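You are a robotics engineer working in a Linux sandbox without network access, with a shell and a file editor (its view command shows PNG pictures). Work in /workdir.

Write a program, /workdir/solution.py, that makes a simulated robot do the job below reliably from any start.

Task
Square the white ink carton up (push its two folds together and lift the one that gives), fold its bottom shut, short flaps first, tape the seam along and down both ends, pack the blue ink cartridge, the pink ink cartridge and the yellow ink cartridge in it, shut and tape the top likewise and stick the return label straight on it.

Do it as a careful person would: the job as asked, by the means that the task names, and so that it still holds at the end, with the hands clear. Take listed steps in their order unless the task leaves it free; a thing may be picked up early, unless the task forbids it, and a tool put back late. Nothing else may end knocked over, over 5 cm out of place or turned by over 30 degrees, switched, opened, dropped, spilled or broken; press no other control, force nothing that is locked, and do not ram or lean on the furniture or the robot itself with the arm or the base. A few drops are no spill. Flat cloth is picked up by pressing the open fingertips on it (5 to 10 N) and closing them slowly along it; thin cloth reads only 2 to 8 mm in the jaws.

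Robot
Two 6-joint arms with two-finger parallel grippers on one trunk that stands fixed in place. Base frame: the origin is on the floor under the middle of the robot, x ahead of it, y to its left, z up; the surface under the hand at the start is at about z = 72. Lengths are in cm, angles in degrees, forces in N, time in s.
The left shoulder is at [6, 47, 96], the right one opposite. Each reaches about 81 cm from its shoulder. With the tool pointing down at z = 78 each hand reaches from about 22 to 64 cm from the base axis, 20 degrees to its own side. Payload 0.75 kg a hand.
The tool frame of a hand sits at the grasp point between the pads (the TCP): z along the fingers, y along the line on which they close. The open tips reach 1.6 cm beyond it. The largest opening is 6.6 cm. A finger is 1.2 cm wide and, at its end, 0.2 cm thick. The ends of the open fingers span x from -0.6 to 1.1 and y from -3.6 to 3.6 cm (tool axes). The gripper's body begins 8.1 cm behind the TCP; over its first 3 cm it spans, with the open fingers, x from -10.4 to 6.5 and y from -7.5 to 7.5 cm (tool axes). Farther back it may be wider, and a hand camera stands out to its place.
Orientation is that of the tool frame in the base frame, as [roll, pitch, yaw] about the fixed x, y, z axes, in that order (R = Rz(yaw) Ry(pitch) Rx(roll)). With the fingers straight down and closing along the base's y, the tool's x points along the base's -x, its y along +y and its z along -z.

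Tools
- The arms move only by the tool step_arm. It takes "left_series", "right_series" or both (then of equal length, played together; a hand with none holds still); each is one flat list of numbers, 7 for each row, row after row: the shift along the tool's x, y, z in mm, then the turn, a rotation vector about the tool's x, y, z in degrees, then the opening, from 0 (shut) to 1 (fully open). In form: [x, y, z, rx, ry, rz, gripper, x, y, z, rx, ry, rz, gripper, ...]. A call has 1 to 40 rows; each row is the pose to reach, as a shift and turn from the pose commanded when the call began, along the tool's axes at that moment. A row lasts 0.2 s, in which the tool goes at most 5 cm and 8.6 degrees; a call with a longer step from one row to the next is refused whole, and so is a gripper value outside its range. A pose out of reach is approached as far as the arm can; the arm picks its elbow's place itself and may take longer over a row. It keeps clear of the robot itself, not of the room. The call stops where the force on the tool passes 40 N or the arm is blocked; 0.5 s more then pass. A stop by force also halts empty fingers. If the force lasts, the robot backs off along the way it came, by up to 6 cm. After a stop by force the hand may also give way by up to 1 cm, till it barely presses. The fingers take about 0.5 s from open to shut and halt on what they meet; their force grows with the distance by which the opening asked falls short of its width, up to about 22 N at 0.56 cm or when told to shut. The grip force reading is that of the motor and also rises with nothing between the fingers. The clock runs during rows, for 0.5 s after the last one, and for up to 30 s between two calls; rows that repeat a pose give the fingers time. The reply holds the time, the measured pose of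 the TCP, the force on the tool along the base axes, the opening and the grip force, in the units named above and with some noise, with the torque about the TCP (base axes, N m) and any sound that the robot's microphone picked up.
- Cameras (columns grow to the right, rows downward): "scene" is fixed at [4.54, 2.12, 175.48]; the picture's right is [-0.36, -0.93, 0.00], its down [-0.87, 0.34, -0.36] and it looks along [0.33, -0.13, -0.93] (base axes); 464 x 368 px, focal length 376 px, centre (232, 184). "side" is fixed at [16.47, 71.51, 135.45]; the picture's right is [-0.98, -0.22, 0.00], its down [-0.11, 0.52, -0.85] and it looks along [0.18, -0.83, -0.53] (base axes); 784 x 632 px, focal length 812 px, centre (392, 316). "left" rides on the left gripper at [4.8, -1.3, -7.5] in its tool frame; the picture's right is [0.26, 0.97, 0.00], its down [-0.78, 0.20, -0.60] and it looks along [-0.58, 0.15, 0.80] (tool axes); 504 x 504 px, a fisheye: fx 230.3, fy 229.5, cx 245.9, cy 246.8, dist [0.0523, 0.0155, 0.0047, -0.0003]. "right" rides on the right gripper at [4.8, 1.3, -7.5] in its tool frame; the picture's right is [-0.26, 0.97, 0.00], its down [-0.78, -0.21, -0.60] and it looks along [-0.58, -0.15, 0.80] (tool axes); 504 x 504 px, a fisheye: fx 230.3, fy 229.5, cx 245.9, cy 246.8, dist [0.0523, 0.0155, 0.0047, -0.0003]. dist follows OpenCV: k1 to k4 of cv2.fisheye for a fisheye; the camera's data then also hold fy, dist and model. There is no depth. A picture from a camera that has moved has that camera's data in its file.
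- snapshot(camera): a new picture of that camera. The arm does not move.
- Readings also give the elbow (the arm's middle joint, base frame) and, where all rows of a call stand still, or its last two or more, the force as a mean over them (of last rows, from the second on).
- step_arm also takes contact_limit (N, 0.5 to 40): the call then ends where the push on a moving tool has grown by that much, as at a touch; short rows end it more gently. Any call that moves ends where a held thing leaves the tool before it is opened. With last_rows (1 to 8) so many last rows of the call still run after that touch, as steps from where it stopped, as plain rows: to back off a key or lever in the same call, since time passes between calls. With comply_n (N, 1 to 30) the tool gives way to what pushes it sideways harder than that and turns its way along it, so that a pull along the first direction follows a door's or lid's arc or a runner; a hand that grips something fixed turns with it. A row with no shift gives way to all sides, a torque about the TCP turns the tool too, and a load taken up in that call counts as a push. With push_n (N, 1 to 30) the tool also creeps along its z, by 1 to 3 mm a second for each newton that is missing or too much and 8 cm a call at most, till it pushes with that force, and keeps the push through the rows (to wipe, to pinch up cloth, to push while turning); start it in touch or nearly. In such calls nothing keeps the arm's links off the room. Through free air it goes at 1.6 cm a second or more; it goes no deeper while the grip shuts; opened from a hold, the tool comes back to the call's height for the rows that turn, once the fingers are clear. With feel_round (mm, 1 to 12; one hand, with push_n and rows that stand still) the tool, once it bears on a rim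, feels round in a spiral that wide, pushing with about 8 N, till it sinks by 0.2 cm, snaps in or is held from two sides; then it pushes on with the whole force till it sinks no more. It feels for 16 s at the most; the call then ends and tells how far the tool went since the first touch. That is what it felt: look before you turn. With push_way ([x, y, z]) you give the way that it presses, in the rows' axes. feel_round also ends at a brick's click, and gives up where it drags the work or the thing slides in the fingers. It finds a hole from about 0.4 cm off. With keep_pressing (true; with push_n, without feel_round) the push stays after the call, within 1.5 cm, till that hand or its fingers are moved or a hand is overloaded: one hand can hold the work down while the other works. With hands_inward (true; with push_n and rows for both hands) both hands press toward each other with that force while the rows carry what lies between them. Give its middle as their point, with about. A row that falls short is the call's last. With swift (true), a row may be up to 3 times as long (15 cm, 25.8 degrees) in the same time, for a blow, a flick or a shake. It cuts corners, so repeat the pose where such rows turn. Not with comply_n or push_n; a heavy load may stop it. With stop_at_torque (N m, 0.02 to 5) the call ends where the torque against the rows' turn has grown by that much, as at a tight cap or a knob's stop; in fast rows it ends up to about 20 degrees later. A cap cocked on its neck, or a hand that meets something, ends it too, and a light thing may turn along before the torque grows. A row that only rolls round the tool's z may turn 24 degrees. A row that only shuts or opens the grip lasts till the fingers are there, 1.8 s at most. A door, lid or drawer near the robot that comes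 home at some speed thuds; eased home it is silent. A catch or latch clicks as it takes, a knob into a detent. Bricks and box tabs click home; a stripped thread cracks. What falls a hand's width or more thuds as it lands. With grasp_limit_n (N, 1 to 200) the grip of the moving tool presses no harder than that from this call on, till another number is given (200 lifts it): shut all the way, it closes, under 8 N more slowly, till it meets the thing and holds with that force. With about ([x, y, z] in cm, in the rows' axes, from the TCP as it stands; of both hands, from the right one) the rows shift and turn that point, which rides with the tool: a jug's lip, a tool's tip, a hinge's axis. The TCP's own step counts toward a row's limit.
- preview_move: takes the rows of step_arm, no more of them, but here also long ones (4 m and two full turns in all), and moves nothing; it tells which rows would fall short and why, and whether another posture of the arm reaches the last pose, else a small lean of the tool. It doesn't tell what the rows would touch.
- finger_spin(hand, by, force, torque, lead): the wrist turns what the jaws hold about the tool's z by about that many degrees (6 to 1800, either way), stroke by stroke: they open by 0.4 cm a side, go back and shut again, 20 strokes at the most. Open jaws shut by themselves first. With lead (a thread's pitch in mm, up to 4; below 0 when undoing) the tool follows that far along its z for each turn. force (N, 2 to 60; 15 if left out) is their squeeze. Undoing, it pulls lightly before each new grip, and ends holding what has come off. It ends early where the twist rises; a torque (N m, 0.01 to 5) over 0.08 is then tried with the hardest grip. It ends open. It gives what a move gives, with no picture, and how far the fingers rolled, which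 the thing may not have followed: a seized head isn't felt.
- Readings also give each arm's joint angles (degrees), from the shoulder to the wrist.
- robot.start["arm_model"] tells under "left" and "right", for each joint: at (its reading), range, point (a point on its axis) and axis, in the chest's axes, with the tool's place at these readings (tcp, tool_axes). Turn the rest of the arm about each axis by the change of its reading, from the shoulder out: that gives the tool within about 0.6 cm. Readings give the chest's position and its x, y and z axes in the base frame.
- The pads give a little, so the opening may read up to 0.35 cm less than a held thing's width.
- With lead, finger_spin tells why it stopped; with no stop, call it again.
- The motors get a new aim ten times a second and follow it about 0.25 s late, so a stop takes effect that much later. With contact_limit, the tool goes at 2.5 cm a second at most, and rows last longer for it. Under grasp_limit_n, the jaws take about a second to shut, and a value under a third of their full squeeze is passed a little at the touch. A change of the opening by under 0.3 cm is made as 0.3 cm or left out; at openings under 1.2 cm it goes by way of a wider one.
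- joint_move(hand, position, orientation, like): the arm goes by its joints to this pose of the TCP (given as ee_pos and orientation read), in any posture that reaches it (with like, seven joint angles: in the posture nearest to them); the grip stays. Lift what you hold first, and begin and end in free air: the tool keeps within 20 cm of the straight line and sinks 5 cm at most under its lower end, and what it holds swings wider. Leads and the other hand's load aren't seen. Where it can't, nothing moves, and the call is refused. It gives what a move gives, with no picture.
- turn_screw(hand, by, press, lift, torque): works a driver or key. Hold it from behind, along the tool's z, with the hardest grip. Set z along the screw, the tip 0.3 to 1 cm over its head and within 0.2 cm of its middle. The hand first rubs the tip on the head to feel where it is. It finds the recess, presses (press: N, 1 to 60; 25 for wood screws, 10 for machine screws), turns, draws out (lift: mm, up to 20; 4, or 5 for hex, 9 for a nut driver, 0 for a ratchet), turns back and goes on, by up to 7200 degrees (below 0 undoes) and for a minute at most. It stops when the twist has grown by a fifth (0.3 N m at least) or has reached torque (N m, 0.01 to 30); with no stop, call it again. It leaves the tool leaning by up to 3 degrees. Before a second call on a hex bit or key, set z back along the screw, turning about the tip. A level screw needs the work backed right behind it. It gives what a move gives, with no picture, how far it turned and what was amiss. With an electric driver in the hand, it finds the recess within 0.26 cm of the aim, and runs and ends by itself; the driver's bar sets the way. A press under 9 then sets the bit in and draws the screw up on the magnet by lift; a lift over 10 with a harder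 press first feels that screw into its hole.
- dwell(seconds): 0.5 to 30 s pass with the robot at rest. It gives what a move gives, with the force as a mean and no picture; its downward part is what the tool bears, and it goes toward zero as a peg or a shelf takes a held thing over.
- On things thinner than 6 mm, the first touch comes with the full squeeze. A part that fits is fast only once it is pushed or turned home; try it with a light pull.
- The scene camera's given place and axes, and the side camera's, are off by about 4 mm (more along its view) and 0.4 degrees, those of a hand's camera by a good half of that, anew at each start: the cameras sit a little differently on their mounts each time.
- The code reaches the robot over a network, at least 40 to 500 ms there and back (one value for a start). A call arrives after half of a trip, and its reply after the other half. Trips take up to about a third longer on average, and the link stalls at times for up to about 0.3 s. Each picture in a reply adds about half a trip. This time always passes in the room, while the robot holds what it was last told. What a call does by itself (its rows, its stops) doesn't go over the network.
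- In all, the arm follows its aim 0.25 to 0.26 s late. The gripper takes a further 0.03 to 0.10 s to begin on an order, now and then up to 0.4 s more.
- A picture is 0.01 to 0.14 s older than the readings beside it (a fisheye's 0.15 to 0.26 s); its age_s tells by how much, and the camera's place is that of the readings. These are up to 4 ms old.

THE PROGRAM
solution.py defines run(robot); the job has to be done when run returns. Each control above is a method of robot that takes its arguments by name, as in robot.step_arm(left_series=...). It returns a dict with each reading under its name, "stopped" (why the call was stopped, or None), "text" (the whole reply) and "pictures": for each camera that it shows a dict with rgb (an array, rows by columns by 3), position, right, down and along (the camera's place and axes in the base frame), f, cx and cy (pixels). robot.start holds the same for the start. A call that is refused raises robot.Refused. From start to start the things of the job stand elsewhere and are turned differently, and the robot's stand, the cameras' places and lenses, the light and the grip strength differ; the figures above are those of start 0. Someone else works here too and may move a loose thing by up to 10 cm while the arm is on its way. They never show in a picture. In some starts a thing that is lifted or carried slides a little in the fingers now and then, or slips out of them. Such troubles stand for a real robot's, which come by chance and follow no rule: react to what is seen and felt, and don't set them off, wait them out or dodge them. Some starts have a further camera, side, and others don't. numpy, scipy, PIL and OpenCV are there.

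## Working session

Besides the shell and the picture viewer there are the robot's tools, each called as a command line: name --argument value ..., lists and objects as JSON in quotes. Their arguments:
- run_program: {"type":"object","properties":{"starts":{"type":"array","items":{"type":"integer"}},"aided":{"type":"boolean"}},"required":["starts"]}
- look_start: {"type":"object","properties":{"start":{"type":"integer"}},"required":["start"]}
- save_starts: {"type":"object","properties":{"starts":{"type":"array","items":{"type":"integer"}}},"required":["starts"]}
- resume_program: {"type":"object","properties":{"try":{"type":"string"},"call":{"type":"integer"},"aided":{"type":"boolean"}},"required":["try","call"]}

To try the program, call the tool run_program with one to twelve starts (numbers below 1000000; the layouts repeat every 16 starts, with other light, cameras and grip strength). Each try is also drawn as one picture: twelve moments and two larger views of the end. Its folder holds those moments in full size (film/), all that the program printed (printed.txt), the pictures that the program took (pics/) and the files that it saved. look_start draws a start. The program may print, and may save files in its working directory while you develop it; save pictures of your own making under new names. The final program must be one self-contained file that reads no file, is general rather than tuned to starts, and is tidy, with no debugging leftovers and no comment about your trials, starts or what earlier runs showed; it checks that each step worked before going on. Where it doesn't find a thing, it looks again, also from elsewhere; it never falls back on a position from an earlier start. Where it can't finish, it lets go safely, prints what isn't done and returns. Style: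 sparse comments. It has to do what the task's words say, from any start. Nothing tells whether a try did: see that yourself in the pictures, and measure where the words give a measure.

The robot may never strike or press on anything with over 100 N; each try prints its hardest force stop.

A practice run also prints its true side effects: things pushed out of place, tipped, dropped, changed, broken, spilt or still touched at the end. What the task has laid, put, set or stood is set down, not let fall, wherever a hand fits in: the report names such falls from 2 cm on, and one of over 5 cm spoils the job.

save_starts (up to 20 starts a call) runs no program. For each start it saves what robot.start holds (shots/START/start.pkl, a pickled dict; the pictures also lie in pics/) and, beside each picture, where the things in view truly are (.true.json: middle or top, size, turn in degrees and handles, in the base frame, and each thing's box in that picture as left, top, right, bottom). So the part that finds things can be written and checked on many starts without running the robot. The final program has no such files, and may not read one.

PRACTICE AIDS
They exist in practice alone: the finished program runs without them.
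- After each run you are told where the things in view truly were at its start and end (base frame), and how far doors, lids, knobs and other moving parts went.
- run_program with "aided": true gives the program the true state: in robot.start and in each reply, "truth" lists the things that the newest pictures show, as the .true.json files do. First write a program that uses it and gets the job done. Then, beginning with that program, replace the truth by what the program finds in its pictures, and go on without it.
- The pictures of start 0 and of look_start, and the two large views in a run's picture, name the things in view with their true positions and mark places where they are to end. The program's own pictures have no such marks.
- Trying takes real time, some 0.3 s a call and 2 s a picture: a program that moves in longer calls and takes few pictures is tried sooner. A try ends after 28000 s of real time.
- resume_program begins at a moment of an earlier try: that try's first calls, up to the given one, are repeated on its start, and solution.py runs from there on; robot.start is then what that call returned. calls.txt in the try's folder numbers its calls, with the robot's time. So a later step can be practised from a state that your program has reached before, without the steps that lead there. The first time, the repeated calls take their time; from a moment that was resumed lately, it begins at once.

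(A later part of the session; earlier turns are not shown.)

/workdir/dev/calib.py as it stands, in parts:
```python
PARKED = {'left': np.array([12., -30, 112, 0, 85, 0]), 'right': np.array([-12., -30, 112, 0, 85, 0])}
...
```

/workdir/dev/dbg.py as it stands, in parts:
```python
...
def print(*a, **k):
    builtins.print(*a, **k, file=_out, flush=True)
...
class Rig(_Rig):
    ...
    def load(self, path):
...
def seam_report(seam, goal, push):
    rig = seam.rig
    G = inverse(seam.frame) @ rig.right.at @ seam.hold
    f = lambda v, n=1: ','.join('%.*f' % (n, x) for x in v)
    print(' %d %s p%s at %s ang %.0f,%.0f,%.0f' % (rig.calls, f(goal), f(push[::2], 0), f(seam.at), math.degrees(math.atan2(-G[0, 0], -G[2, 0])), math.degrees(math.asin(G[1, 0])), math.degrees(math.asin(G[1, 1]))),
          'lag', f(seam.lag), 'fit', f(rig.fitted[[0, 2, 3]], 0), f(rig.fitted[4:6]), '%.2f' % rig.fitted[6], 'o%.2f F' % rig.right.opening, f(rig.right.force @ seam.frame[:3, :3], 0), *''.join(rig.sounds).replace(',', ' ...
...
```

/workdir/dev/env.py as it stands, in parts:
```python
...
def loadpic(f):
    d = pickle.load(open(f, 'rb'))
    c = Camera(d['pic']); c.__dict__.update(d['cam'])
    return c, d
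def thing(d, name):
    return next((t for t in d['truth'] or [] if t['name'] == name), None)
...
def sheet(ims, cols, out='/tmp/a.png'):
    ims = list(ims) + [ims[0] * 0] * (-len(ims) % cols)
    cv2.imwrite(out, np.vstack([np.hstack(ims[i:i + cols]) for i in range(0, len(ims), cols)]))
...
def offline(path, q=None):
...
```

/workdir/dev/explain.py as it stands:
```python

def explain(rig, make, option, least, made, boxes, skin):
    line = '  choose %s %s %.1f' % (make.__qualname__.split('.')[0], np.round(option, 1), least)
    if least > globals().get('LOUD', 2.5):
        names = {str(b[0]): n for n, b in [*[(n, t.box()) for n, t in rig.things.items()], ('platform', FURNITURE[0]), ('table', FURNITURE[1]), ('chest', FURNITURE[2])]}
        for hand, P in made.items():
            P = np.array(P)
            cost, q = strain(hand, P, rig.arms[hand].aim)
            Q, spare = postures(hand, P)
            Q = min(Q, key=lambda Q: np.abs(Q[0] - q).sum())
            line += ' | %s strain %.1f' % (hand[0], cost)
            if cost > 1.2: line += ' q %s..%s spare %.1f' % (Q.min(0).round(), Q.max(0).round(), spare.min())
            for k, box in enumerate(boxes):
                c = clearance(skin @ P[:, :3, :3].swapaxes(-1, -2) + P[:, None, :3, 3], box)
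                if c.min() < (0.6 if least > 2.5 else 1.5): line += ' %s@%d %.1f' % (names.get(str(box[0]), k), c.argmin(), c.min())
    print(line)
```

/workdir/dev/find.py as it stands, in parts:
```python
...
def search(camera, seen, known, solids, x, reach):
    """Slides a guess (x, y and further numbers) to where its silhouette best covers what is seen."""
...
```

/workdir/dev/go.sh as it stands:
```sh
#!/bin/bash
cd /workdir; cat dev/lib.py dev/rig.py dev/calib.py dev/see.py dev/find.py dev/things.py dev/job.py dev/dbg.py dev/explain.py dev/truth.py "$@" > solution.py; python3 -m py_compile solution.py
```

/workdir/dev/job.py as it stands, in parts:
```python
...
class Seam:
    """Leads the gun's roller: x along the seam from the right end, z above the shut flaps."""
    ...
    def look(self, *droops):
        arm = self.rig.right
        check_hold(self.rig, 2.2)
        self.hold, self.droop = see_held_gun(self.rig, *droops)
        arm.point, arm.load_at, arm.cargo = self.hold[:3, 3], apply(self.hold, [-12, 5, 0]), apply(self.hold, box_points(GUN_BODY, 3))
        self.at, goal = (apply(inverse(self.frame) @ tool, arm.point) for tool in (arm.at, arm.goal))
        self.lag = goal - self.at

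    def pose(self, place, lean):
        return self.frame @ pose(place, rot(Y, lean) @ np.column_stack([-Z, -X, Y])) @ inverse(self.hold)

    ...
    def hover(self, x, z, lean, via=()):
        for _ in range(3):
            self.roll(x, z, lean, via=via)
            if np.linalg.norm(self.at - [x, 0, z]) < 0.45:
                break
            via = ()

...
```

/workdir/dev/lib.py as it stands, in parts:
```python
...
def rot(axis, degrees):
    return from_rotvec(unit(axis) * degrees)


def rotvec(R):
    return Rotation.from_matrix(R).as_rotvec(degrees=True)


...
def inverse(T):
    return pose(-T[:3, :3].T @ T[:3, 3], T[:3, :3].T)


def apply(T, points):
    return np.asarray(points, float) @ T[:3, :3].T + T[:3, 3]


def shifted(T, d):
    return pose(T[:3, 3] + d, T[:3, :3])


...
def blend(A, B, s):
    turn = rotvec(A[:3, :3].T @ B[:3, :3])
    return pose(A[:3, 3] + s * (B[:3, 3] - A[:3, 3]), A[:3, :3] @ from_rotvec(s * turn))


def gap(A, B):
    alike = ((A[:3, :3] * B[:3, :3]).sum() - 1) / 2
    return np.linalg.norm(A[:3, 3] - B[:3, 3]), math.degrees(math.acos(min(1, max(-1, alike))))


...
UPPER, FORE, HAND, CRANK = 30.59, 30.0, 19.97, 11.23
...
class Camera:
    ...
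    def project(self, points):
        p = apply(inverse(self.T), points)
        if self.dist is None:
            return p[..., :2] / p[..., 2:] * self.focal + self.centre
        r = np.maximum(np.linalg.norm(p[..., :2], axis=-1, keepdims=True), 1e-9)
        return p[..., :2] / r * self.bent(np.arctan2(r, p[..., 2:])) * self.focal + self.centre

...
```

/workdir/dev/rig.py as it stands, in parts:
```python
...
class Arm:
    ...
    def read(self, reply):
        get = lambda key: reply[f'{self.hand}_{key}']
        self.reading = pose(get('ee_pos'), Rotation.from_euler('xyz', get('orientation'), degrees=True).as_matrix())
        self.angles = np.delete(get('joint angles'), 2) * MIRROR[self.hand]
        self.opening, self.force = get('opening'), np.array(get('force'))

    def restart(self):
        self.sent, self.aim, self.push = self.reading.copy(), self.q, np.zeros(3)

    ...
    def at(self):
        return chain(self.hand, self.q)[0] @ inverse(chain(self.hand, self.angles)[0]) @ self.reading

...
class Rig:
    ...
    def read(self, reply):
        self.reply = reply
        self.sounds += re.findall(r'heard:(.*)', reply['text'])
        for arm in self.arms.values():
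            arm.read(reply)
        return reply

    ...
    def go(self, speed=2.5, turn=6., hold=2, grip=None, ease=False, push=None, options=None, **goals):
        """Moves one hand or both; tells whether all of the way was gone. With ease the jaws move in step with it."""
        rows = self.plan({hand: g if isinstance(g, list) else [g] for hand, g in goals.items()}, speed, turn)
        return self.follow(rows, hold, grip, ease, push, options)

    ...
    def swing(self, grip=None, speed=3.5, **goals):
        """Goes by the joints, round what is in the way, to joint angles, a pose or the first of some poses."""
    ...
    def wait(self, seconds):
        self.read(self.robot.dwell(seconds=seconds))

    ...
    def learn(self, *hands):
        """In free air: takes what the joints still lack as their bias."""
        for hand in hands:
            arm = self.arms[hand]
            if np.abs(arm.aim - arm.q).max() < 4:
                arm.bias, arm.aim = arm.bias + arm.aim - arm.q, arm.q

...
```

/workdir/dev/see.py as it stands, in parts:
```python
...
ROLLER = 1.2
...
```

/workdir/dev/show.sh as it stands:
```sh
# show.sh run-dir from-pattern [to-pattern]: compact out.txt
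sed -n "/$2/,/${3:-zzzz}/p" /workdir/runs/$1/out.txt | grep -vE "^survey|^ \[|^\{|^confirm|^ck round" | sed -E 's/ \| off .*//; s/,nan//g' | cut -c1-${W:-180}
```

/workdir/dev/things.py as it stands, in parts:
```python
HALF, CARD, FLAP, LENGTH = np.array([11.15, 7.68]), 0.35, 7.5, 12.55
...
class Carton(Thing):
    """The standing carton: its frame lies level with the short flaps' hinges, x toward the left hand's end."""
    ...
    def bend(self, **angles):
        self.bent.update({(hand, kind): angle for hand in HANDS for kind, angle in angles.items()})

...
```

```bash
cd /workdir; for s in 0 12; do echo "== $s"; W=150 bash dev/show.sh 082_start$s "#### 3" "#### 4" | grep -E "^ [0-9]|!!|bare|choose gun|Again" | sed -E 's/ lag [^ ]+//; s/ (18|19)\.[0-9],[0-9.]+ 0\.[0-9]+//' | head -62; done
```

```text
== 0
  bare 0.6511308
  bare 0.6406136
  choose gun_path [-10   0] 2.3
  choose gun_path [-10   0] 2.0
  !! 201 ['right hand out of reach, approached as far as the arm can: row 30 (row 30: the arm is stretched; short by 1.2 cm and 3.0 degrees)']
 205 -13.1,-5.3,-30.0 p0,0 at -12.8,0.1,-5.2 ang -31,-1,3 fit 48,-0,0 o2.19 F 5,5,-6
 207 -12.5,-5.3,-30.0 p5,0 at -12.5,-0.2,-5.2 ang -31,-1,3 fit 48,-1,-0 o2.19 F -9,-6,-2
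 209 -12.5,-3.9,-30.0 p5,1 at -12.5,-0.1,-3.7 ang -30,-1,3 fit 48,-3,-0 o2.21 F -8,-5,-1
 211 -12.5,-2.4,-30.0 p5,1 at -12.5,0.1,-2.5 ang -30,-1,3 fit 48,-4,-0 o2.24 F -11,-6,-1 rip
 213 -12.5,-1.0,-30.0 p5,1 at -12.5,0.2,-0.8 ang -30,-1,3 fit 48,-6,-1 o2.32 F 2,5,-7 rip
 217 -10.6,1.9,5.0 p0,0 at -9.9,-0.2,2.2 ang -0,-1,4 fit 48,-1,-1 o2.19 F -2,-4,-2
 219 -10.6,1.9,5.0 p0,0 at -10.3,0.3,2.2 ang 4,-0,4 fit 48,-1,-1 o2.19 F 2,3,-9
 221 -10.6,1.9,5.0 p0,0 at -10.7,-0.1,2.3 ang 5,-0,3 fit 48,-1,-1 o2.19 F -0,-1,-3
 223 -10.6,1.2,5.0 p-0,-6 at -10.6,0.5,2.1 ang 4,2,3 fit 48,-1,-1 o2.19 F 1,4,-8
 225 -7.6,1.2,5.0 p1,-6 at -7.0,-0.6,2.0 ang 4,1,3 fit 48,-0,-1 o2.19 F -1,-4,-2
 227 -4.6,1.2,8.2 p1,-6 at -4.7,-0.0,2.1 ang 7,1,4 fit 48,-1,-1 o2.19 F -0,-5,-2
 229 -10.6,1.9,5.0 p0,0 at -11.0,0.0,3.3 ang 5,-0,3 fit 48,-1,-1 o2.19 F 2,3,-7
 231 -10.6,1.9,5.0 p0,0 at -10.5,-0.3,2.1 ang 5,-0,3 fit 48,-0,-1 o2.19 F -2,-2,-3
 233 -10.6,1.2,5.0 p-0,-8 at -10.7,0.5,1.8 ang 4,2,3 fit 48,-0,-1 o2.19 F -0,0,-4
 235 -7.6,1.2,5.0 p1,-8 at -7.3,-0.4,1.3 ang 4,2,3 fit 48,-0,-1 o2.19 F -2,-7,-1
 237 -4.6,1.2,8.2 p1,-8 at -4.4,-0.2,1.0 ang 7,2,3 fit 48,-0,-1 o2.19 F 0,-4,-2
 239 -10.6,1.9,5.0 p0,0 at -11.1,-0.1,3.5 ang 5,-0,3 fit 48,-0,-1 o2.19 F -1,-2,-3
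 241 -10.6,1.9,5.0 p0,0 at -10.8,-0.0,2.0 ang 5,-0,3 fit 48,-0,-1 o2.19 F -3,-5,-1
 243 -10.6,1.2,5.0 p-0,-9 at -10.4,0.8,2.4 ang 4,1,3 fit 48,-0,-1 o2.19 F 1,4,-5
 245 -7.6,1.2,5.0 p1,-9 at -7.1,-0.1,2.2 ang 4,2,3 fit 48,-0,-1 o2.19 F 3,6,-7
 247 -4.6,1.2,8.2 p1,-9 at -4.7,-0.4,1.5 ang 7,2,3 fit 48,-0,-1 o2.19 F -0,-5,-3
 249 -10.6,1.9,5.0 p0,0 at -11.2,-0.2,3.9 ang 5,-0,3 fit 48,-0,-1 o2.19 F -0,0,-4
 251 -10.6,1.9,5.0 p0,0 at -10.5,0.3,1.9 ang 5,0,4 fit 48,-0,-1 o2.19 F 2,5,-8
 253 -10.6,1.2,5.0 p-0,-10 at -10.6,0.7,1.2 ang 4,2,3 fit 48,-0,-0 o2.19 F 1,1,-4
 255 -7.6,1.2,5.0 p1,-10 at -7.2,-0.3,1.0 ang 4,2,3 fit 48,-0,-0 o2.19 F -2,-4,1 rip
 257 -4.6,1.2,8.2 p1,-10 at -4.7,-0.3,1.0 ang 7,1,3 fit 48,-0,-0 o2.19 F -1,1,-3 rip
 262 -4.6,1.2,8.2 p-0,-6 at -4.7,-0.2,1.0 ang 8,1,3 fit 48,-0,-0 o2.19 F 1,3,-6
 264 -1.6,1.2,12.3 p1,-6 at -1.3,-0.3,1.1 ang 11,1,3 fit 48,-0,-0 o2.19 F -0,-2,-4
 266 1.4,1.2,16.4 p1,-6 at 1.5,-0.3,1.3 ang 15,1,3 fit 48,-0,-0 o2.19 F 0,-6,-2
 268 -4.6,1.9,8.2 p0,0 at -5.1,0.4,2.9 ang 8,0,4 fit 48,-0,-0 o2.19 F -1,1,-6
 270 -4.6,1.9,8.2 p0,0 at -4.7,-0.1,2.3 ang 8,-0,3 fit 48,-1,-0 o2.19 F 1,4,-7
 272 -4.6,1.2,8.2 p-0,-8 at -4.5,0.3,2.1 ang 7,1,3 fit 48,-0,-0 o2.19 F -1,-4,-1
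 274 -1.6,1.2,12.3 p1,-8 at -1.0,-0.4,1.8 ang 11,2,3 fit 48,-0,-0 o2.19 F 0,-6,-1
 276 1.4,1.2,16.4 p1,-8 at 1.4,-0.3,1.7 ang 15,1,4 fit 48,-0,-0 o2.19 F -0,-6,-2
 278 -4.6,1.9,8.2 p0,0 at -5.5,0.1,3.5 ang 8,-0,4 fit 48,-1,-0 o2.19 F 0,0,-4
 280 -4.6,1.9,8.2 p0,0 at -4.7,0.0,2.1 ang 8,-0,3 fit 48,-0,-0 o2.19 F -2,-4,-1
 282 -4.6,1.2,8.2 p-0,-9 at -4.2,0.6,2.7 ang 8,1,3 fit 48,-0,-0 o2.19 F 1,2,-3
 284 -1.6,1.2,12.3 p1,-9 at -1.0,-0.3,2.8 ang 11,1,4 fit 48,-0,-0 o2.19 F 1,6,-6
 286 1.4,1.2,16.4 p1,-9 at 1.4,-0.2,2.6 ang 15,1,4 fit 48,-0,-0 o2.19 F -0,0,-3
 288 -4.6,1.9,8.2 p0,0 at -5.3,0.0,2.9 ang 8,-0,3 fit 48,-0,-0 o2.19 F -1,1,-6
 290 -4.6,1.9,8.2 p0,0 at -4.4,-0.3,2.2 ang 8,-0,3 fit 48,-0,-0 o2.19 F -0,-1,-5
 292 -4.6,1.2,8.2 p-0,-10 at -4.5,0.7,1.4 ang 7,2,3 fit 48,-0,-0 o2.19 F 0,-0,-5
 294 -1.6,1.2,12.3 p1,-10 at -1.2,-0.6,1.2 ang 11,2,3 fit 48,-0,-0 o2.19 F -0,-2,-3
 296 1.4,1.2,16.4 p1,-10 at 1.4,-0.2,1.1 ang 15,1,3 fit 48,-0,-0 o2.19 F 1,-6,2 rip
 298 4.4,1.2,20.4 p1,-10 at 4.2,0.1,1.1 ang 20,2,3 fit 48,-0,-0 o2.19 F -2,4,-4 rip
 300 7.4,1.2,24.5 p1,-10 at 7.9,-0.4,1.1 ang 23,2,4 fit 48,-0,-0 o2.19 F 2,-4,1 rip
 302 10.4,1.2,28.0 p1,-10 at 10.3,-0.0,1.1 ang 27,2,3 fit 48,-0,-0 o2.19 F -2,4,-5 rip
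 304 13.2,-1.0,54.0 p0,0 at 12.8,-1.0,0.5 ang 54,1,3 fit 48,0,-1 o2.19 F 5,-6,-2
 306 13.2,-1.0,54.0 p0,0 at 13.2,-0.5,-0.4 ang 54,1,3 fit 48,0,-0 o2.19 F 0,-1,-5
 308 13.2,-1.0,54.0 p0,0 at 13.2,-0.5,-0.3 ang 54,1,3 fit 48,0,-0 o2.19 F -1,1,-6
 310 12.5,-1.0,54.0 p-5,-0 at 12.9,-0.7,-0.3 ang 53,2,4 fit 47,2,1 o2.19 F 3,-2,-3
 312 12.5,-2.4,54.0 p-5,-1 at 13.0,-0.5,-0.7 ang 54,1,4 fit 45,2,2 o2.21 F 3,3,-1 rip
 314 12.5,-3.9,54.0 p-5,-1 at 12.9,-0.6,-0.9 ang 58,1,2 fit 42,1,2 o2.19 F 8,-1,3
 316 12.5,-5.3,54.0 p-5,-1 at 13.0,-0.5,-0.9 ang 58,1,-0 fit 39,-1,-1 o2.19 F 11,-2,9
 320 12.5,-0.9,46.0 p-4,-0 at 12.9,-0.5,-0.6 ang 45,2,4 fit 37,1,0 o2.19 F 1,-1,-5
 322 12.5,-0.6,38.0 p-4,-0 at 12.8,-0.6,-0.3 ang 37,1,4 fit 36,3,1 o2.24 F 4,-3,-4
 324 12.5,-0.3,30.0 p-4,-0 at 12.3,-0.7,0.5 ang 31,0,4 fit 36,3,2 o2.24 F 4,-4,-2
== 12
  bare 0.8631292
  bare 0.8627337
  choose gun_path [-10   0] 2.5
  choose gun_path [-10   0] 2.2
 203 -13.1,-5.3,-30.0 p0,0 at -13.5,-0.1,-3.9 ang -29,-1,-0 fit 47,-4,-8 o2.24 F 6,6,-7
 205 -13.1,-5.3,-30.0 p0,0 at -13.2,-0.1,-5.3 ang -29,-1,-0 fit 47,-4,-7 o2.24 F -0,-1,-4
 207 -12.5,-5.3,-30.0 p5,0 at -12.5,-0.2,-4.8 ang -30,-0,-0 fit 47,-4,-7 o2.24 F -3,0,-4
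 209 -12.5,-3.9,-30.0 p5,1 at -12.5,0.1,-4.3 ang -29,-0,-0 fit 47,-5,-7 o2.26 F -6,-3,-5 rip
 211 -12.5,-2.4,-30.0 p5,1 at -12.5,-0.1,-2.0 ang -29,-1,-1 fit 47,-6,-7 o2.26 F -7,-3,-2 rip
 213 -12.5,-1.0,-30.0 p5,1 at -12.4,0.1,-0.6 ang -29,-0,-0 fit 47,-6,-7 o2.26 F -7,-4,-2
 217 -10.6,1.9,5.0 p0,0 at -9.9,0.2,1.8 ang 3,-1,1 fit 46,-3,-6 o2.21 F -1,-4,-3
 219 -10.6,1.9,5.0 p0,0 at -10.5,0.1,1.7 ang 6,-1,-0 fit 46,-3,-6 o2.21 F -1,-1,-6
 221 -10.6,1.2,5.0 p-0,-6 at -10.5,0.6,1.9 ang 6,0,-0 fit 46,-3,-6 o2.21 F 3,5,-7
 223 -7.6,1.2,5.0 p1,-6 at -7.4,-0.1,1.4 ang 5,1,-0 fit 46,-3,-6 o2.21 F -1,-4,-4
 225 -4.6,1.2,8.2 p1,-6 at -4.3,-0.0,1.1 ang 8,0,-0 fit 46,-3,-6 o2.21 F -0,-4,-1
 227 -10.6,1.9,5.0 p0,0 at -11.2,-0.4,3.4 ang 6,-1,0 fit 46,-2,-6 o2.21 F -0,3,-7
 229 -10.6,1.9,5.0 p0,0 at -10.6,0.0,1.6 ang 6,-1,-0 fit 46,-2,-6 o2.21 F 1,1,-6
 231 -10.6,1.2,5.0 p-0,-8 at -10.4,0.4,2.0 ang 6,-0,-1 fit 46,-2,-6 o2.21 F 1,1,-3
 233 -7.6,1.2,5.0 p1,-8 at -7.2,0.0,1.4 ang 5,1,-0 fit 46,-2,-6 o2.21 F -1,-5,-2
 235 -4.6,1.2,8.2 p1,-8 at -4.6,-0.0,1.1 ang 8,0,0 fit 46,-2,-5 o2.21 F -0,0,-1 snap rip
 240 -4.6,1.2,8.2 p-0,-6 at -4.5,0.1,1.1 ang 8,1,0 fit 46,-1,-5 o2.21 F 0,-1,-3 snap
 242 -1.6,1.2,12.3 p1,-6 at -1.3,-0.2,1.1 ang 12,-0,-0 fit 45,-1,-5 o2.21 F -0,-5,2 snap rip
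 244 1.4,1.2,16.4 p1,-6 at 1.2,0.1,1.1 ang 16,-0,0 fit 45,-1,-5 o2.21 F 0,-0,-1 snap rip rip
 246 4.4,1.2,20.4 p1,-6 at 4.4,0.1,1.1 ang 20,-0,0 fit 46,-1,-5 o2.21 F -1,4,-5 snap
 248 7.4,1.2,24.5 p1,-6 at 7.6,0.0,1.0 ang 24,-0,0 fit 46,-2,-5 o2.21 F -2,4,-5 snap
 250 1.4,1.9,16.4 p0,0 at 1.0,-0.4,2.6 ang 17,-1,0 fit 45,-1,-4 o2.21 F -0,-2,-5 snap
 252 1.4,1.9,16.4 p0,0 at 1.2,-0.1,2.0 ang 17,-1,-0 fit 45,-1,-4 o2.21 F 0,-5,-2 snap
 254 1.4,1.2,16.4 p-0,-8 at 1.8,0.6,1.9 ang 16,0,0 fit 45,-1,-4 o2.21 F -1,4,-6 snap
 256 4.4,1.2,20.4 p1,-8 at 4.8,0.0,1.4 ang 20,0,-0 fit 45,-1,-4 o2.21 F -1,-1,-4 snap
 258 7.4,1.2,24.5 p1,-8 at 7.2,-0.1,1.1 ang 24,-0,0 fit 45,-1,-4 o2.21 F -2,4,-6 snap
 260 1.4,1.9,16.4 p0,0 at 0.9,-0.4,2.7 ang 17,-1,-0 fit 45,-1,-4 o2.21 F 1,-6,-2 snap
 262 1.4,1.9,16.4 p0,0 at 1.4,-0.2,1.9 ang 17,-1,-0 fit 45,-1,-4 o2.21 F 0,-4,-2 snap
 264 1.4,1.2,16.4 p-0,-9 at 1.7,0.6,1.8 ang 16,0,0 fit 45,-1,-4 o2.21 F -1,2,-5 snap
 266 4.4,1.2,20.4 p1,-9 at 4.8,-0.0,1.1 ang 20,0,0 fit 45,-1,-4 o2.21 F 1,-1,-2 snap
 268 7.4,1.2,24.5 p1,-9 at 6.9,-0.2,1.1 ang 25,-0,-0 fit 45,-1,-4 o2.21 F -2,2,-2 snap rip
 270 10.4,1.2,28.0 p1,-9 at 10.2,-0.1,1.1 ang 28,-0,-0 fit 45,-1,-4 o2.18 F -3,3,-2 snap rip
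 272 13.2,-1.0,54.0 p0,0 at 13.5,-0.2,-0.6 ang 52,0,2 fit 44,1,-2 o2.18 F -5,5,-7 snap
 274 13.2,-1.0,54.0 p0,0 at 13.2,0.1,-1.4 ang 54,-1,-0 fit 44,1,-2 o2.18 F -3,3,-6 snap
 276 12.5,-1.0,54.0 p-5,-0 at 12.9,0.5,-1.4 ang 53,2,3 fit 42,3,1 o2.21 F 4,-2,-5 snap
 278 12.5,-2.4,54.0 p-5,-1 at 12.9,0.8,-3.1 ang 52,2,3 fit 39,6,4 o2.26 F 4,-2,-5 snap
 280 12.5,-3.9,54.0 p-5,-1 at 13.0,0.8,-4.1 ang 53,2,3 fit 37,7,6 o2.29 F 8,-5,-3 snap rip
 282 12.5,-5.3,54.0 p-5,-1 at 13.1,1.0,-5.6 ang 54,1,2 fit 35,8,8 o2.29 F 9,-4,-2 snap
 286 12.5,-5.6,46.0 p-4,-0 at 13.2,1.2,-5.7 ang 45,-0,1 fit 34,9,8 o2.34 F 5,0,-6 snap
  bare 0.22799662
```

```bash
cd /workdir; grep -l "push_n" dev/*.py | head -20; grep -h "push_n" dev/e*.py | cut -c1-200 | head -12; grep -l -i "push" runs/0*_start*/replies.txt 2>/dev/null | head
```

```text
(no output)
```

```bash
cd /workdir; for s in 1 9; do echo "== $s"; W=150 bash dev/show.sh 082_start$s "#### 3" "#### 4" | grep -E "^ [0-9]|!!|choose gun|Again" | sed -E 's/ (18|19)\.[0-9],[0-9.]+ 0\.[0-9]+//; s/ ang [^ ]+//; s/ snap//g' | head -34; done
```

```text
== 1
  choose gun_path [-10  10] 2.5
  choose gun_path [-8 10] 2.1
  !! 200 ['right hand out of reach, approached as far as the arm can: row 32 (row 32: the arm is stretched; short by 0.4 cm and 1.0 degrees)']
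 204 -13.1,-5.3,-30.0 p0,0 at -13.4,-0.3,-4.0 lag 0.2,0.4,-0.7 fit 46,-6,-11 o2.28 F 4,3,-6
 206 -13.1,-5.3,-30.0 p0,0 at -13.1,0.0,-5.1 lag 0.2,0.4,-0.8 fit 46,-6,-11 o2.28 F -4,-3,-2
 208 -12.5,-5.3,-30.0 p5,0 at -12.4,0.0,-5.2 lag -0.8,0.4,-0.9 fit 46,-6,-11 o2.28 F -1,0,-4
 210 -12.5,-3.9,-30.0 p5,1 at -12.3,0.1,-4.5 lag -0.1,0.3,-0.4 fit 46,-6,-10 o2.28 F -8,-5,-5 rip
 212 -12.5,-2.4,-30.0 p5,1 at -12.4,-0.1,-2.0 lag -0.0,0.4,-0.8 fit 46,-6,-10 o2.28 F -1,5,-7 rip
 214 -12.5,-1.0,-30.0 p5,1 at -12.3,-0.0,-0.9 lag -0.0,0.4,-0.9 fit 46,-6,-10 o2.28 F -1,3,-8 rip
 218 -10.6,1.9,5.0 p0,0 at -10.3,-0.2,1.6 lag 0.1,0.7,-0.7 fit 46,-5,-10 o2.26 F -2,-3,-3
 220 -10.6,1.9,5.0 p0,0 at -11.2,0.1,1.8 lag 0.2,0.6,-0.6 fit 46,-7,-10 o2.26 F 0,-1,-6
 222 -10.6,1.9,5.0 p0,0 at -9.5,-0.0,2.7 lag 0.0,0.5,-1.3 fit 45,-4,-7 o2.23 F -0,1,-3
 224 -10.6,1.2,5.0 p-0,-6 at -10.8,0.4,3.1 lag 0.2,0.1,-0.9 fit 46,-4,-7 o2.23 F 2,4,-3
 226 -7.6,1.2,5.0 p1,-6 at -7.1,-0.1,1.7 lag -0.3,0.1,0.5 fit 46,-4,-7 o2.23 F -1,-3,-2
 228 -4.6,1.2,8.2 p1,-6 at -4.2,-0.1,1.2 lag -0.7,0.3,0.6 fit 46,-4,-7 o2.23 F -1,-2,-5
 230 -10.6,1.9,5.0 p0,0 at -11.4,-0.2,3.7 lag 0.1,0.5,-1.2 fit 46,-4,-7 o2.23 F 2,3,-6
 232 -10.6,1.9,5.0 p0,0 at -10.7,-0.1,1.5 lag 0.1,0.6,-0.6 fit 46,-4,-7 o2.23 F -1,-2,-4
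 234 -10.6,1.2,5.0 p-0,-8 at -10.4,0.4,1.7 lag -0.1,0.1,-0.2 fit 46,-4,-7 o2.23 F -1,-2,-2
 236 -7.6,1.2,5.0 p1,-8 at -7.4,-0.1,1.1 lag -0.2,0.2,0.5 fit 46,-4,-7 o2.21 F -2,-4,-2
 238 -4.6,1.2,8.2 p1,-8 at -4.4,-0.1,1.1 lag -0.4,0.4,0.0 fit 45,-4,-7 o2.21 F -1,-2,-2 rip rip
 243 -4.6,1.2,8.2 p-0,-6 at -4.7,-0.0,1.1 lag -0.3,0.3,0.0 fit 45,-4,-7 o2.21 F -1,-4,0
 245 -1.6,1.2,12.3 p1,-6 at -1.1,-0.3,1.2 lag -0.8,0.5,-0.0 fit 46,-4,-7 o2.21 F -1,-5,2 rip rip
 247 1.4,1.2,16.4 p1,-6 at 1.4,0.1,1.1 lag -0.8,0.4,-0.0 fit 46,-4,-7 o2.21 F 1,-4,-0
 249 4.4,1.2,20.4 p1,-6 at 4.7,0.1,1.1 lag -1.1,0.3,0.0 fit 46,-4,-6 o2.21 F -1,1,-5
 251 -1.6,1.9,12.3 p0,0 at -2.4,-0.3,3.1 lag -0.1,0.7,-1.2 fit 46,-4,-7 o2.21 F 0,2,-6
 253 -1.6,1.9,12.3 p0,0 at -1.7,-0.1,1.6 lag -0.1,0.7,-0.8 fit 46,-4,-7 o2.21 F -1,-3,-5
 255 -1.6,1.2,12.3 p-0,-8 at -1.2,0.4,1.8 lag -0.5,0.2,-0.2 fit 46,-3,-7 o2.21 F -0,-2,-1
 257 1.4,1.2,16.4 p1,-8 at 1.9,0.3,1.3 lag -1.0,-0.1,0.6 fit 46,-4,-6 o2.21 F -1,1,-5
 259 4.4,1.2,20.4 p1,-8 at 4.5,-0.2,1.1 lag -1.1,0.0,0.1 fit 46,-3,-6 o2.21 F -0,-0,-3 rip
 261 7.4,1.2,24.5 p1,-8 at 7.5,-0.2,1.1 lag -1.1,0.2,0.0 fit 46,-4,-6 o2.21 F -0,0,-0 rip
 263 10.4,1.2,28.0 p1,-8 at 10.7,-0.1,1.1 lag -1.3,0.3,-0.0 fit 46,-4,-6 o2.21 F -0,-1,0 rip
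 265 13.2,-1.0,54.0 p0,0 at 14.1,1.5,-1.2 lag -0.6,0.4,-0.8 fit 39,0,-1 o2.18 F -3,3,-6
 267 13.2,-1.0,54.0 p0,0 at 13.4,-0.0,-1.7 lag -0.6,0.4,-0.2 fit 39,1,-1 o2.18 F 1,-0,-6
 269 13.2,-1.0,54.0 p0,0 at 13.4,0.0,-1.0 lag -0.7,0.5,-0.3 fit 39,1,-1 o2.18 F 2,-2,-6
== 9
  choose gun_path [10 10] 2.4
  choose gun_path [10 10] 2.2
 206 -13.1,-5.3,-30.0 p0,0 at -13.0,0.1,-4.0 lag 0.1,-0.3,-0.3 fit 48,-0,-0 o2.18 F 5,5,-6
 208 -13.1,-5.3,-30.0 p0,0 at -13.2,-0.0,-5.5 lag 0.2,-0.3,-0.2 fit 48,-0,-0 o2.18 F -6,-6,-2
 210 -12.5,-5.3,-30.0 p5,0 at -12.5,-0.1,-4.8 lag -0.8,-0.2,-0.6 fit 48,-0,-0 o2.18 F 4,6,-7
 212 -12.5,-3.9,-30.0 p5,1 at -12.4,0.1,-4.8 lag -0.4,-0.2,-0.1 fit 48,-2,-0 o2.21 F -5,-1,-4
 214 -12.5,-2.4,-30.0 p5,1 at -12.5,0.1,-2.2 lag -0.4,-0.2,-0.6 fit 48,-3,-1 o2.25 F -3,1,-4
 216 -12.5,-1.0,-30.0 p5,1 at -12.4,0.0,-1.0 lag -0.3,-0.3,-0.8 fit 48,-4,-1 o2.27 F -5,-1,-2
 218 -13.2,-5.3,-30.0 p0,0 at -13.7,-0.1,-5.2 lag 0.2,-0.1,-0.8 fit 48,-4,-1 o2.27 F 11,10,-7
 220 -13.2,-5.3,-30.0 p0,0 at -13.2,0.3,-7.0 lag 0.1,-0.4,0.8 fit 48,-4,-1 o2.27 F -10,-11,-3
 222 -13.2,-5.3,-30.0 p0,0 at -13.2,-0.1,-4.2 lag 0.2,-0.3,-0.3 fit 48,-4,-1 o2.27 F 6,6,-6
 224 -12.5,-5.3,-30.0 p6,0 at -12.5,-0.4,-5.2 lag -0.8,0.0,-0.4 fit 48,-4,-1 o2.27 F 1,5,-7
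 226 -12.5,-3.9,-30.0 p6,1 at -12.4,0.3,-4.7 lag -0.6,-0.2,-0.2 fit 48,-7,-1 o2.33 F -4,0,-7 rip
 228 -12.5,-2.4,-30.0 p6,1 at -12.4,0.8,-1.6 lag -0.4,-0.1,-1.3 fit 46,-8,-5 o2.37 F -2,3,-4 rip rip
 230 -12.5,-1.0,-30.0 p6,1 at -12.3,1.8,-4.4 lag -0.4,-0.5,2.4 fit 43,-9,-9 o2.42 F -23,-17,-4
  !! 233 ['stopped in row 8 (right hand): the arm was blocked; the commanded pose is now the measured one']
 234 -10.6,1.9,5.0 p0,0 at -12.7,-0.0,-3.8 lag 0.0,0.0,-0.0 fit 44,-6,-7 o2.31 F 8,8,-8
  !! 235 ['stopped in row 5 (right hand): the arm was blocked; the commanded pose is now the measured one']
 236 -10.6,1.9,5.0 p0,0 at -12.3,1.0,-8.1 lag -0.0,0.1,-0.0 fit 44,-6,-7 o2.31 F 6,7,-6
  !! 237 ['stopped in row 6 (right hand): the arm was blocked; the commanded pose is now the measured one']
 238 -10.6,1.9,5.0 p0,0 at -12.2,2.3,-11.6 lag 0.0,0.1,-0.0 fit 44,-6,-7 o2.31 F 7,8,-5
 241 -10.6,1.2,5.0 p-0,-6 at -12.4,2.1,-0.6 lag 1.9,-0.8,0.8 fit 47,-6,-6 o2.29 F -5,-3,-4
 243 -7.6,1.2,5.0 p1,-6 at -11.5,2.2,0.6 lag 3.4,-0.6,-0.3 fit 45,-10,-9 o2.50 F -6,2,-4
 245 -4.6,1.2,8.2 p1,-6 at -10.3,3.1,0.5 lag 4.5,-0.8,0.1 fit 42,-16,-16 o2.96 F -11,-5,-1
 247 -10.6,1.9,5.0 p0,0 at -4.0,-2.3,3.7 lag 0.4,-0.1,-0.8 fit 40,1,-6 20.0,1.5 0.18 o2.16 F -1,-0,-4
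 249 -10.6,1.9,5.0 p0,0 at -10.6,-0.7,2.0 lag 0.5,0.2,-1.0 fit 42,2,-6 20.1,1.6 0.17 o2.16 F 1,-1,-3
 251 -10.6,1.9,5.0 p0,0 at -10.6,0.2,1.9 lag 0.5,-0.1,-1.0 fit 42,2,-6 20.1,1.6 0.17 o2.16 F 0,2,-6
 253 -10.6,1.2,5.0 p-0,-8 at -10.4,0.9,1.3 lag 0.3,-0.8,0.6 fit 42,2,-6 20.1,1.6 0.17 o2.16 F -0,0,-3
 255 -7.6,1.2,5.0 p1,-8 at -9.7,0.6,0.6 lag 1.0,-0.9,0.6 fit 41,-3,-6 20.1,1.6 0.17 o2.16 F -2,6,-6
 257 -4.6,1.2,8.2 p1,-8 at -9.3,0.1,0.5 lag 2.8,-0.5,0.2 fit 41,-11,-8 20.2,1.7 0.16 o2.46 F -6,-2,-3
 259 -10.6,1.9,5.0 p0,0 at -7.3,-0.6,3.3 lag 0.3,0.1,-1.0 fit 40,-4,-8 20.4,1.6 0.17 o2.10 F -2,-4,-1
 261 -10.6,1.9,5.0 p0,0 at -10.6,-0.0,1.5 lag 0.5,0.2,-0.6 fit 40,-3,-8 20.4,1.7 0.17 o2.08 F -1,-5,-3
 263 -10.6,1.2,5.0 p-0,-9 at -10.8,1.1,0.8 lag 0.3,-0.6,0.2 fit 37,-4,-8 21.0,1.2 0.16 o2.08 F -0,1,-3
 265 -7.6,1.2,5.0 p1,-9 at -9.1,-0.0,0.2 lag 1.7,-0.8,0.9 fit 40,-5,-8 20.5,1.7 0.16 o2.10 F -5,-2,-2
```

```bash
cd /workdir; ls runs/082_start0 | grep -E "^3[0-9]+.*png" | head; python3 - <<'E'
import cv2, numpy as np, glob
d='/workdir/runs/082_start0/'
a=cv2.imread(glob.glob(d+'316leg_side.png')[0]); print(a.shape)
b=cv2.imread(d+'316leg_scene.png'); c=cv2.imread(d+'p316_right.png')
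out=np.hstack([cv2.resize(a[100:500,200:640],None,fx=1.4,fy=1.4), cv2.resize(b[120:368,120:340],(497,560)), cv2.resize(c,(560,560))])
cv2.imwrite('/tmp/a.png',out)
E
```

```text
316leg_scene.png
316leg_side.png
328taped_scene.png
328taped_side.png
338peek_left.png
341peek_right.png
350clamped_scene.png
352up_scene.png
352up_side.png
356over_scene.png
(632, 784, 3)
```

View /tmp/a.png

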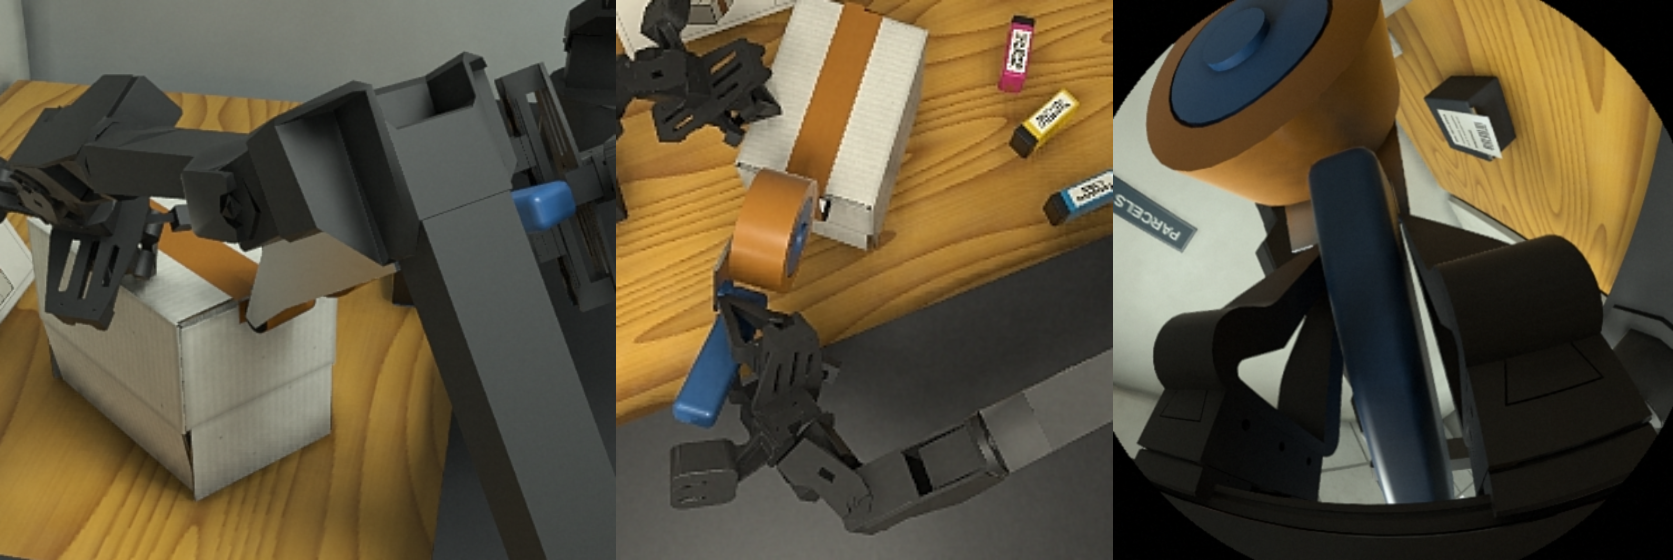

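```bash
cd /workdir; cat > /tmp/t4.py <<'E'
exec(open('/workdir/dev/env.py').read())
ims = []
for f, ck in (('082_start0/316leg_side.pkl', '082_start0/ck_260.pkl'), ('079_start0/298leg_side.pkl', '079_start0/ck_300.pkl')):
    cam, d = loadpic('runs/' + f)
    rig = offline(ck)
    c = rig.things['carton']
    p = cam.project(apply(c.frame, [12.5, 0, -1])).astype(int)
    ims.append(cv2.resize(cam.rgb[p[1]-70:p[1]+70, p[0]-70:p[0]+70, ::-1], None, fx=5, fy=5, interpolation=cv2.INTER_CUBIC))
    t = thing(d, 'white ink carton left wall'); print(apply(inverse(c.frame), t['centre']) if t else None)
sheet(ims, 2)
E
grep ^ck runs/082_start0/out.txt | tail -8; ls runs/079_start0 | grep leg; python3 /tmp/t4.py
```

```text
ck round 184 t 468 real 851
ck gun 199 t 514 real 936
ck beside 260 t 625 real 1252
ck round 335 t 766 real 1623
ck after 3 343 t 802 real 1672
ck round 363 t 845 real 1767
ck round 382 t 886 real 1838
ck round 403 t 929 real 1912
259leg_scene.pkl
259leg_scene.png
259leg_side.pkl
259leg_side.png
298leg_scene.pkl
298leg_scene.png
298leg_side.pkl
298leg_side.png
[11.77 -0.81 -4.8 ]
[11.33 -0.03 -4.8 ]
```

View /tmp/a.png

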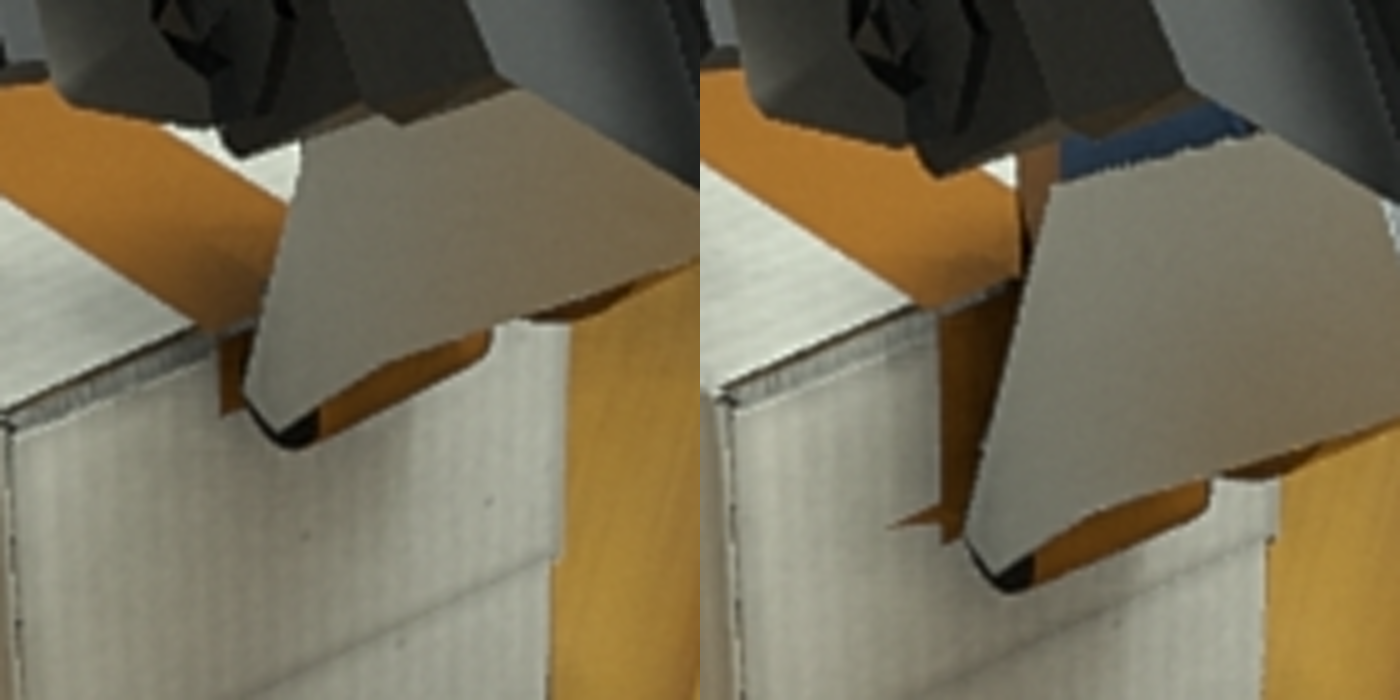

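```bash
cd /workdir; cat > dev/e56.py <<'E'
def run(robot):
    rig = Rig(robot).load('078_start0/ck_232.pkl')
    carton = rig.things['carton']
    top, end = shifted(carton.frame, 0.52 * Z), HALF[0] + CARD / 2 + ROLLER
    seam = Seam(rig, top)
    arm = rig.right
    carton.bend(short=90, long=90)
    rig.swing(right=[seam.pose([x, 0, z], lean) for x, z, lean in ((-end - 3, 6, -15), (-end, -5, -20), (0, 1, 15), (end, -5, 54))], speed=2.5)
    rig.learn('right')
    seam.look(seam.droop)
    def step(x, z, lean, way, n, still=0, **opt):
        goal = np.where(np.abs(way) > 0.5, seam.at, [x, 0, z])
        D = inverse(arm.at) @ seam.pose(goal, lean)
        count = 1 + int(gap(np.eye(4), D)[0] / 0.6)
        rows = [blend(np.eye(4), D, min(1, (k + 1) / count)) for k in range(count + still)]
        o = dict(push_n=n, push_way=[float(v) for v in top[:3, :3] @ way @ arm.at[:3, :3]]) if n else {}
        t = rig.reply['time_s']
        r = rig.read(robot.step_arm(right_series=[float(v) for D in rows for v in (*D[:3, 3] * 10, *rotvec(D[:3, :3]), 0)], **o, **opt))
        print('   dt %.1f' % (r['time_s'] - t), opt)
        seam.look(seam.droop)
        seam_report(seam, (x, z, lean), n * way)
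        rig.sounds = []
    seam.hover(-end - 0.6, -5.2, -22)
    step(-end, -5.2, -22, X, 2, 6)
    step(-end, -3.8, -22, X, 2, 2)
    step(-end, -2.4, -22, X, 3, 2)
    step(-end, -1, -22, X, 3, 2)
    step(-end - 0.8, -0.4, -22, 0 * X, 0, 2)
    step(-end - 0.5, 2, -15, 0 * X, 0, 2)
    step(-10.6, 2, 5, 0 * X, 0, 2)
    step(-10.6, 1.2, 5, -Z, 3, 6)
    rig.wait(1); seam.look(seam.droop); seam_report(seam, (0, 0, 0), 0 * X)
    step(-7.6, 1.2, 5, -Z, 3, 1)
    step(-4.6, 1.2, 8, -Z, 4, 1, keep_pressing=True)
    rig.wait(1); seam.look(seam.droop); seam_report(seam, (0, 0, 0), 0 * X)
    step(-2.6, 1.2, 8, -Z, 6, 1)
    step(-2.6, 2.5, 8, 0 * Z, 0, 2)
    arm.restart()
    rig.go(left=shifted(rig.left.goal, 8 * Z), push={'left': 0 * Z})
    rig.swing(left=PARKED['left'])
    rig.go(right=seam.pose([8, 0, 6], 35))
    base = arm.reading
    for place in ([42, -9, 143], [42, -12, 135], [44, -14, 128]):
        seam.frame = shifted(Carton('up', *place).frame, 0.52 * Z)
        for d in (47, 38):
            seam.hold = pose([0.35, 0, 0.5], rot(Y, -d) @ rot(X, 180)) @ pose([18.7, -3.25, 1.45])
            for lean in (56, 62):
                zs = (8, 4, 2, 0, -1, -2, -3, -4, -5, -6, -7)
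                path = [seam.pose([end, 0, z], lean) for z in zs]
                rows = [inverse(arm.sent) @ T for T in path]
                r = robot.preview_move(right_series=[float(v) for D in rows for v in (*D[:3, 3] * 10, *rotvec(D[:3, :3]), 0)])
                m = re.search(r'\(row (\d+): ([^;]*)', r['text'])
                print(place, d, lean, m and (zs[int(m[1]) - 1], m[2], apply(path[int(m[1]) - 1], [0, 0, -HAND]).round(1)))
E
bash dev/go.sh dev/e56.py
```

```text
(no output)
```

resume_program --try "078_start0" --call 232 --aided true

```text
start 0: the program ran to its end; ended at 664 s after 50 calls; force stops 0; side effects: ink gun is still touched; picture: runs/083_start0/film.png
truly, at the start (base frame, cm): white ink carton middle [37.8, 0.0, 72.2], turned -90.0 degrees; blue ink cartridge middle [24.3, -34.0, 74.6], turned 3.0 degrees; white ink carton inside top [33.3, 0.0, 79.8], turned -90.0 degrees; pink ink cartridge middle [45.3, -34.6, 74.6], turned -123.0 degrees; yellow ink cartridge middle [35.0, -33.7, 74.6], turned 21.0 degrees; return label middle [45.3, 25.5, 79.5], turned -90.0 degrees; white ink carton left wall middle [37.8, 3.5, 72.8], turned to 2.0 degrees (shut 90.0, open 0.0); white ink carton left bottom flap middle [29.3, 3.5, 72.8], turned to 0.0 degrees (shut 90.0, open 0.0); white ink carton front bottom flap middle [28.9, 0.0, 72.2], turned to 0.0 degrees (shut 90.0, open 0.0); white ink carton left top flap middle [46.3, 3.5, 72.8], turned to 0.0 degrees (shut 90.0, open 0.0); blue tape gun middle [41.2, -47.3, 74.9], turned -2.0 degrees; white ink carton front top flap middle [46.7, 0.0, 72.2], turned to 0.0 degrees (shut 90.0, open 0.0); white ink carton right bottom flap middle [29.3, -18.5, 72.4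], turned to -0.0 degrees (shut 90.0, open 0.0); white ink carton back wall middle [37.8, -15.0, 73.1], turned to 178.0 degrees (shut 90.0, open 0.0); white ink carton back bottom flap middle [28.9, -15.0, 73.1], turned to 0.0 degrees (shut 90.0, open 0.0); label feeder middle [47.9, 25.5, 75.7], turned -90.0 degrees
truly, at the end (base frame, cm): white ink carton middle [36.8, -14.3, 84.6], turned -38.0 degrees; blue ink cartridge middle [24.3, -34.0, 74.6], turned 3.0 degrees; white ink carton inside top [41.5, -8.2, 89.1], turned -38.0 degrees; pink ink cartridge middle [45.3, -34.6, 74.6], turned -123.0 degrees; yellow ink cartridge middle [35.0, -33.7, 74.6], turned 21.0 degrees; return label middle [45.3, 25.5, 79.5], turned -90.0 degrees; blue tape gun middle [32.7, -0.6, 111.9], turned -35.0 degrees; white ink carton left bottom flap middle [35.9, -4.0, 88.9], turned to 96.8 degrees (shut 90.0, open 0.0); white ink carton back bottom flap middle [44.4, -5.6, 89.7], turned to 90.3 degrees (shut 90.0, open 0.0); white ink carton front bottom flap middle [39.2, -11.2, 89.7], turned to 90.5 degrees (shut 90.0, open 0.0); white ink carton left wall middle [33.0, -1.5, 84.6], turned to 87.4 degrees (shut 90.0, open 0.0); white ink carton right bottom flap middle [47.7, -12.8, 89.2], turned to 91.3 degrees (shut 90.0, open 0.0); white ink carton back wall middle [46.8, -2.5, 84.6], turned to 92.6 degrees (shut 90.0, open 0.0); white ink carton left top flap middle [33.0, -1.5, 76.2], turned to 0.0 degrees (shut 90.0, open 0.0); white ink carton right wall middle [50.6, -15.3, 84.6], turned to 87.4 degrees (shut 90.0, open 0.0); white ink carton back top flap middle [46.7, -2.6, 75.8], turned to 1.9 degrees (shut 90.0, open 0.0)
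truly, parts that move: white ink carton left wall turns from 90 (shut) to 0 (open) degrees: 2 at the start, 2 to 87.4 on the way, 87.4 at the end; white ink carton left bottom flap turns from 90 (shut) to 0 (open) degrees: 0 at the start, 0 to 96.8 on the way, 96.8 at the end; white ink carton front bottom flap turns from 90 (shut) to 0 (open) degrees: 0 at the start, 0 to 90.5 on the way, 90.5 at the end; white ink carton left top flap turns from 90 (shut) to 0 (open) degrees: 0 at the start, 0 to 0 on the way, 0 at the end; white ink carton front top flap turns from 90 (shut) to 0 (open) degrees: 0 at the start, -0.1 to 0.3 on the way, -0.1 at the end; white ink carton right bottom flap turns from 90 (shut) to 0 (open) degrees: -0 at the start, -0 to 91.3 on the way, 91.3 at the end; white ink carton back wall turns from 90 (shut) to 0 (open) degrees: 178 at the start, 92.6 to 178 on the way, 92.6 at the end; white ink carton back bottom flap turns from 90 (shut) to 0 (open) degrees: 0 at the start, 0 to 90.3 on the way, 90.3 at the end
```

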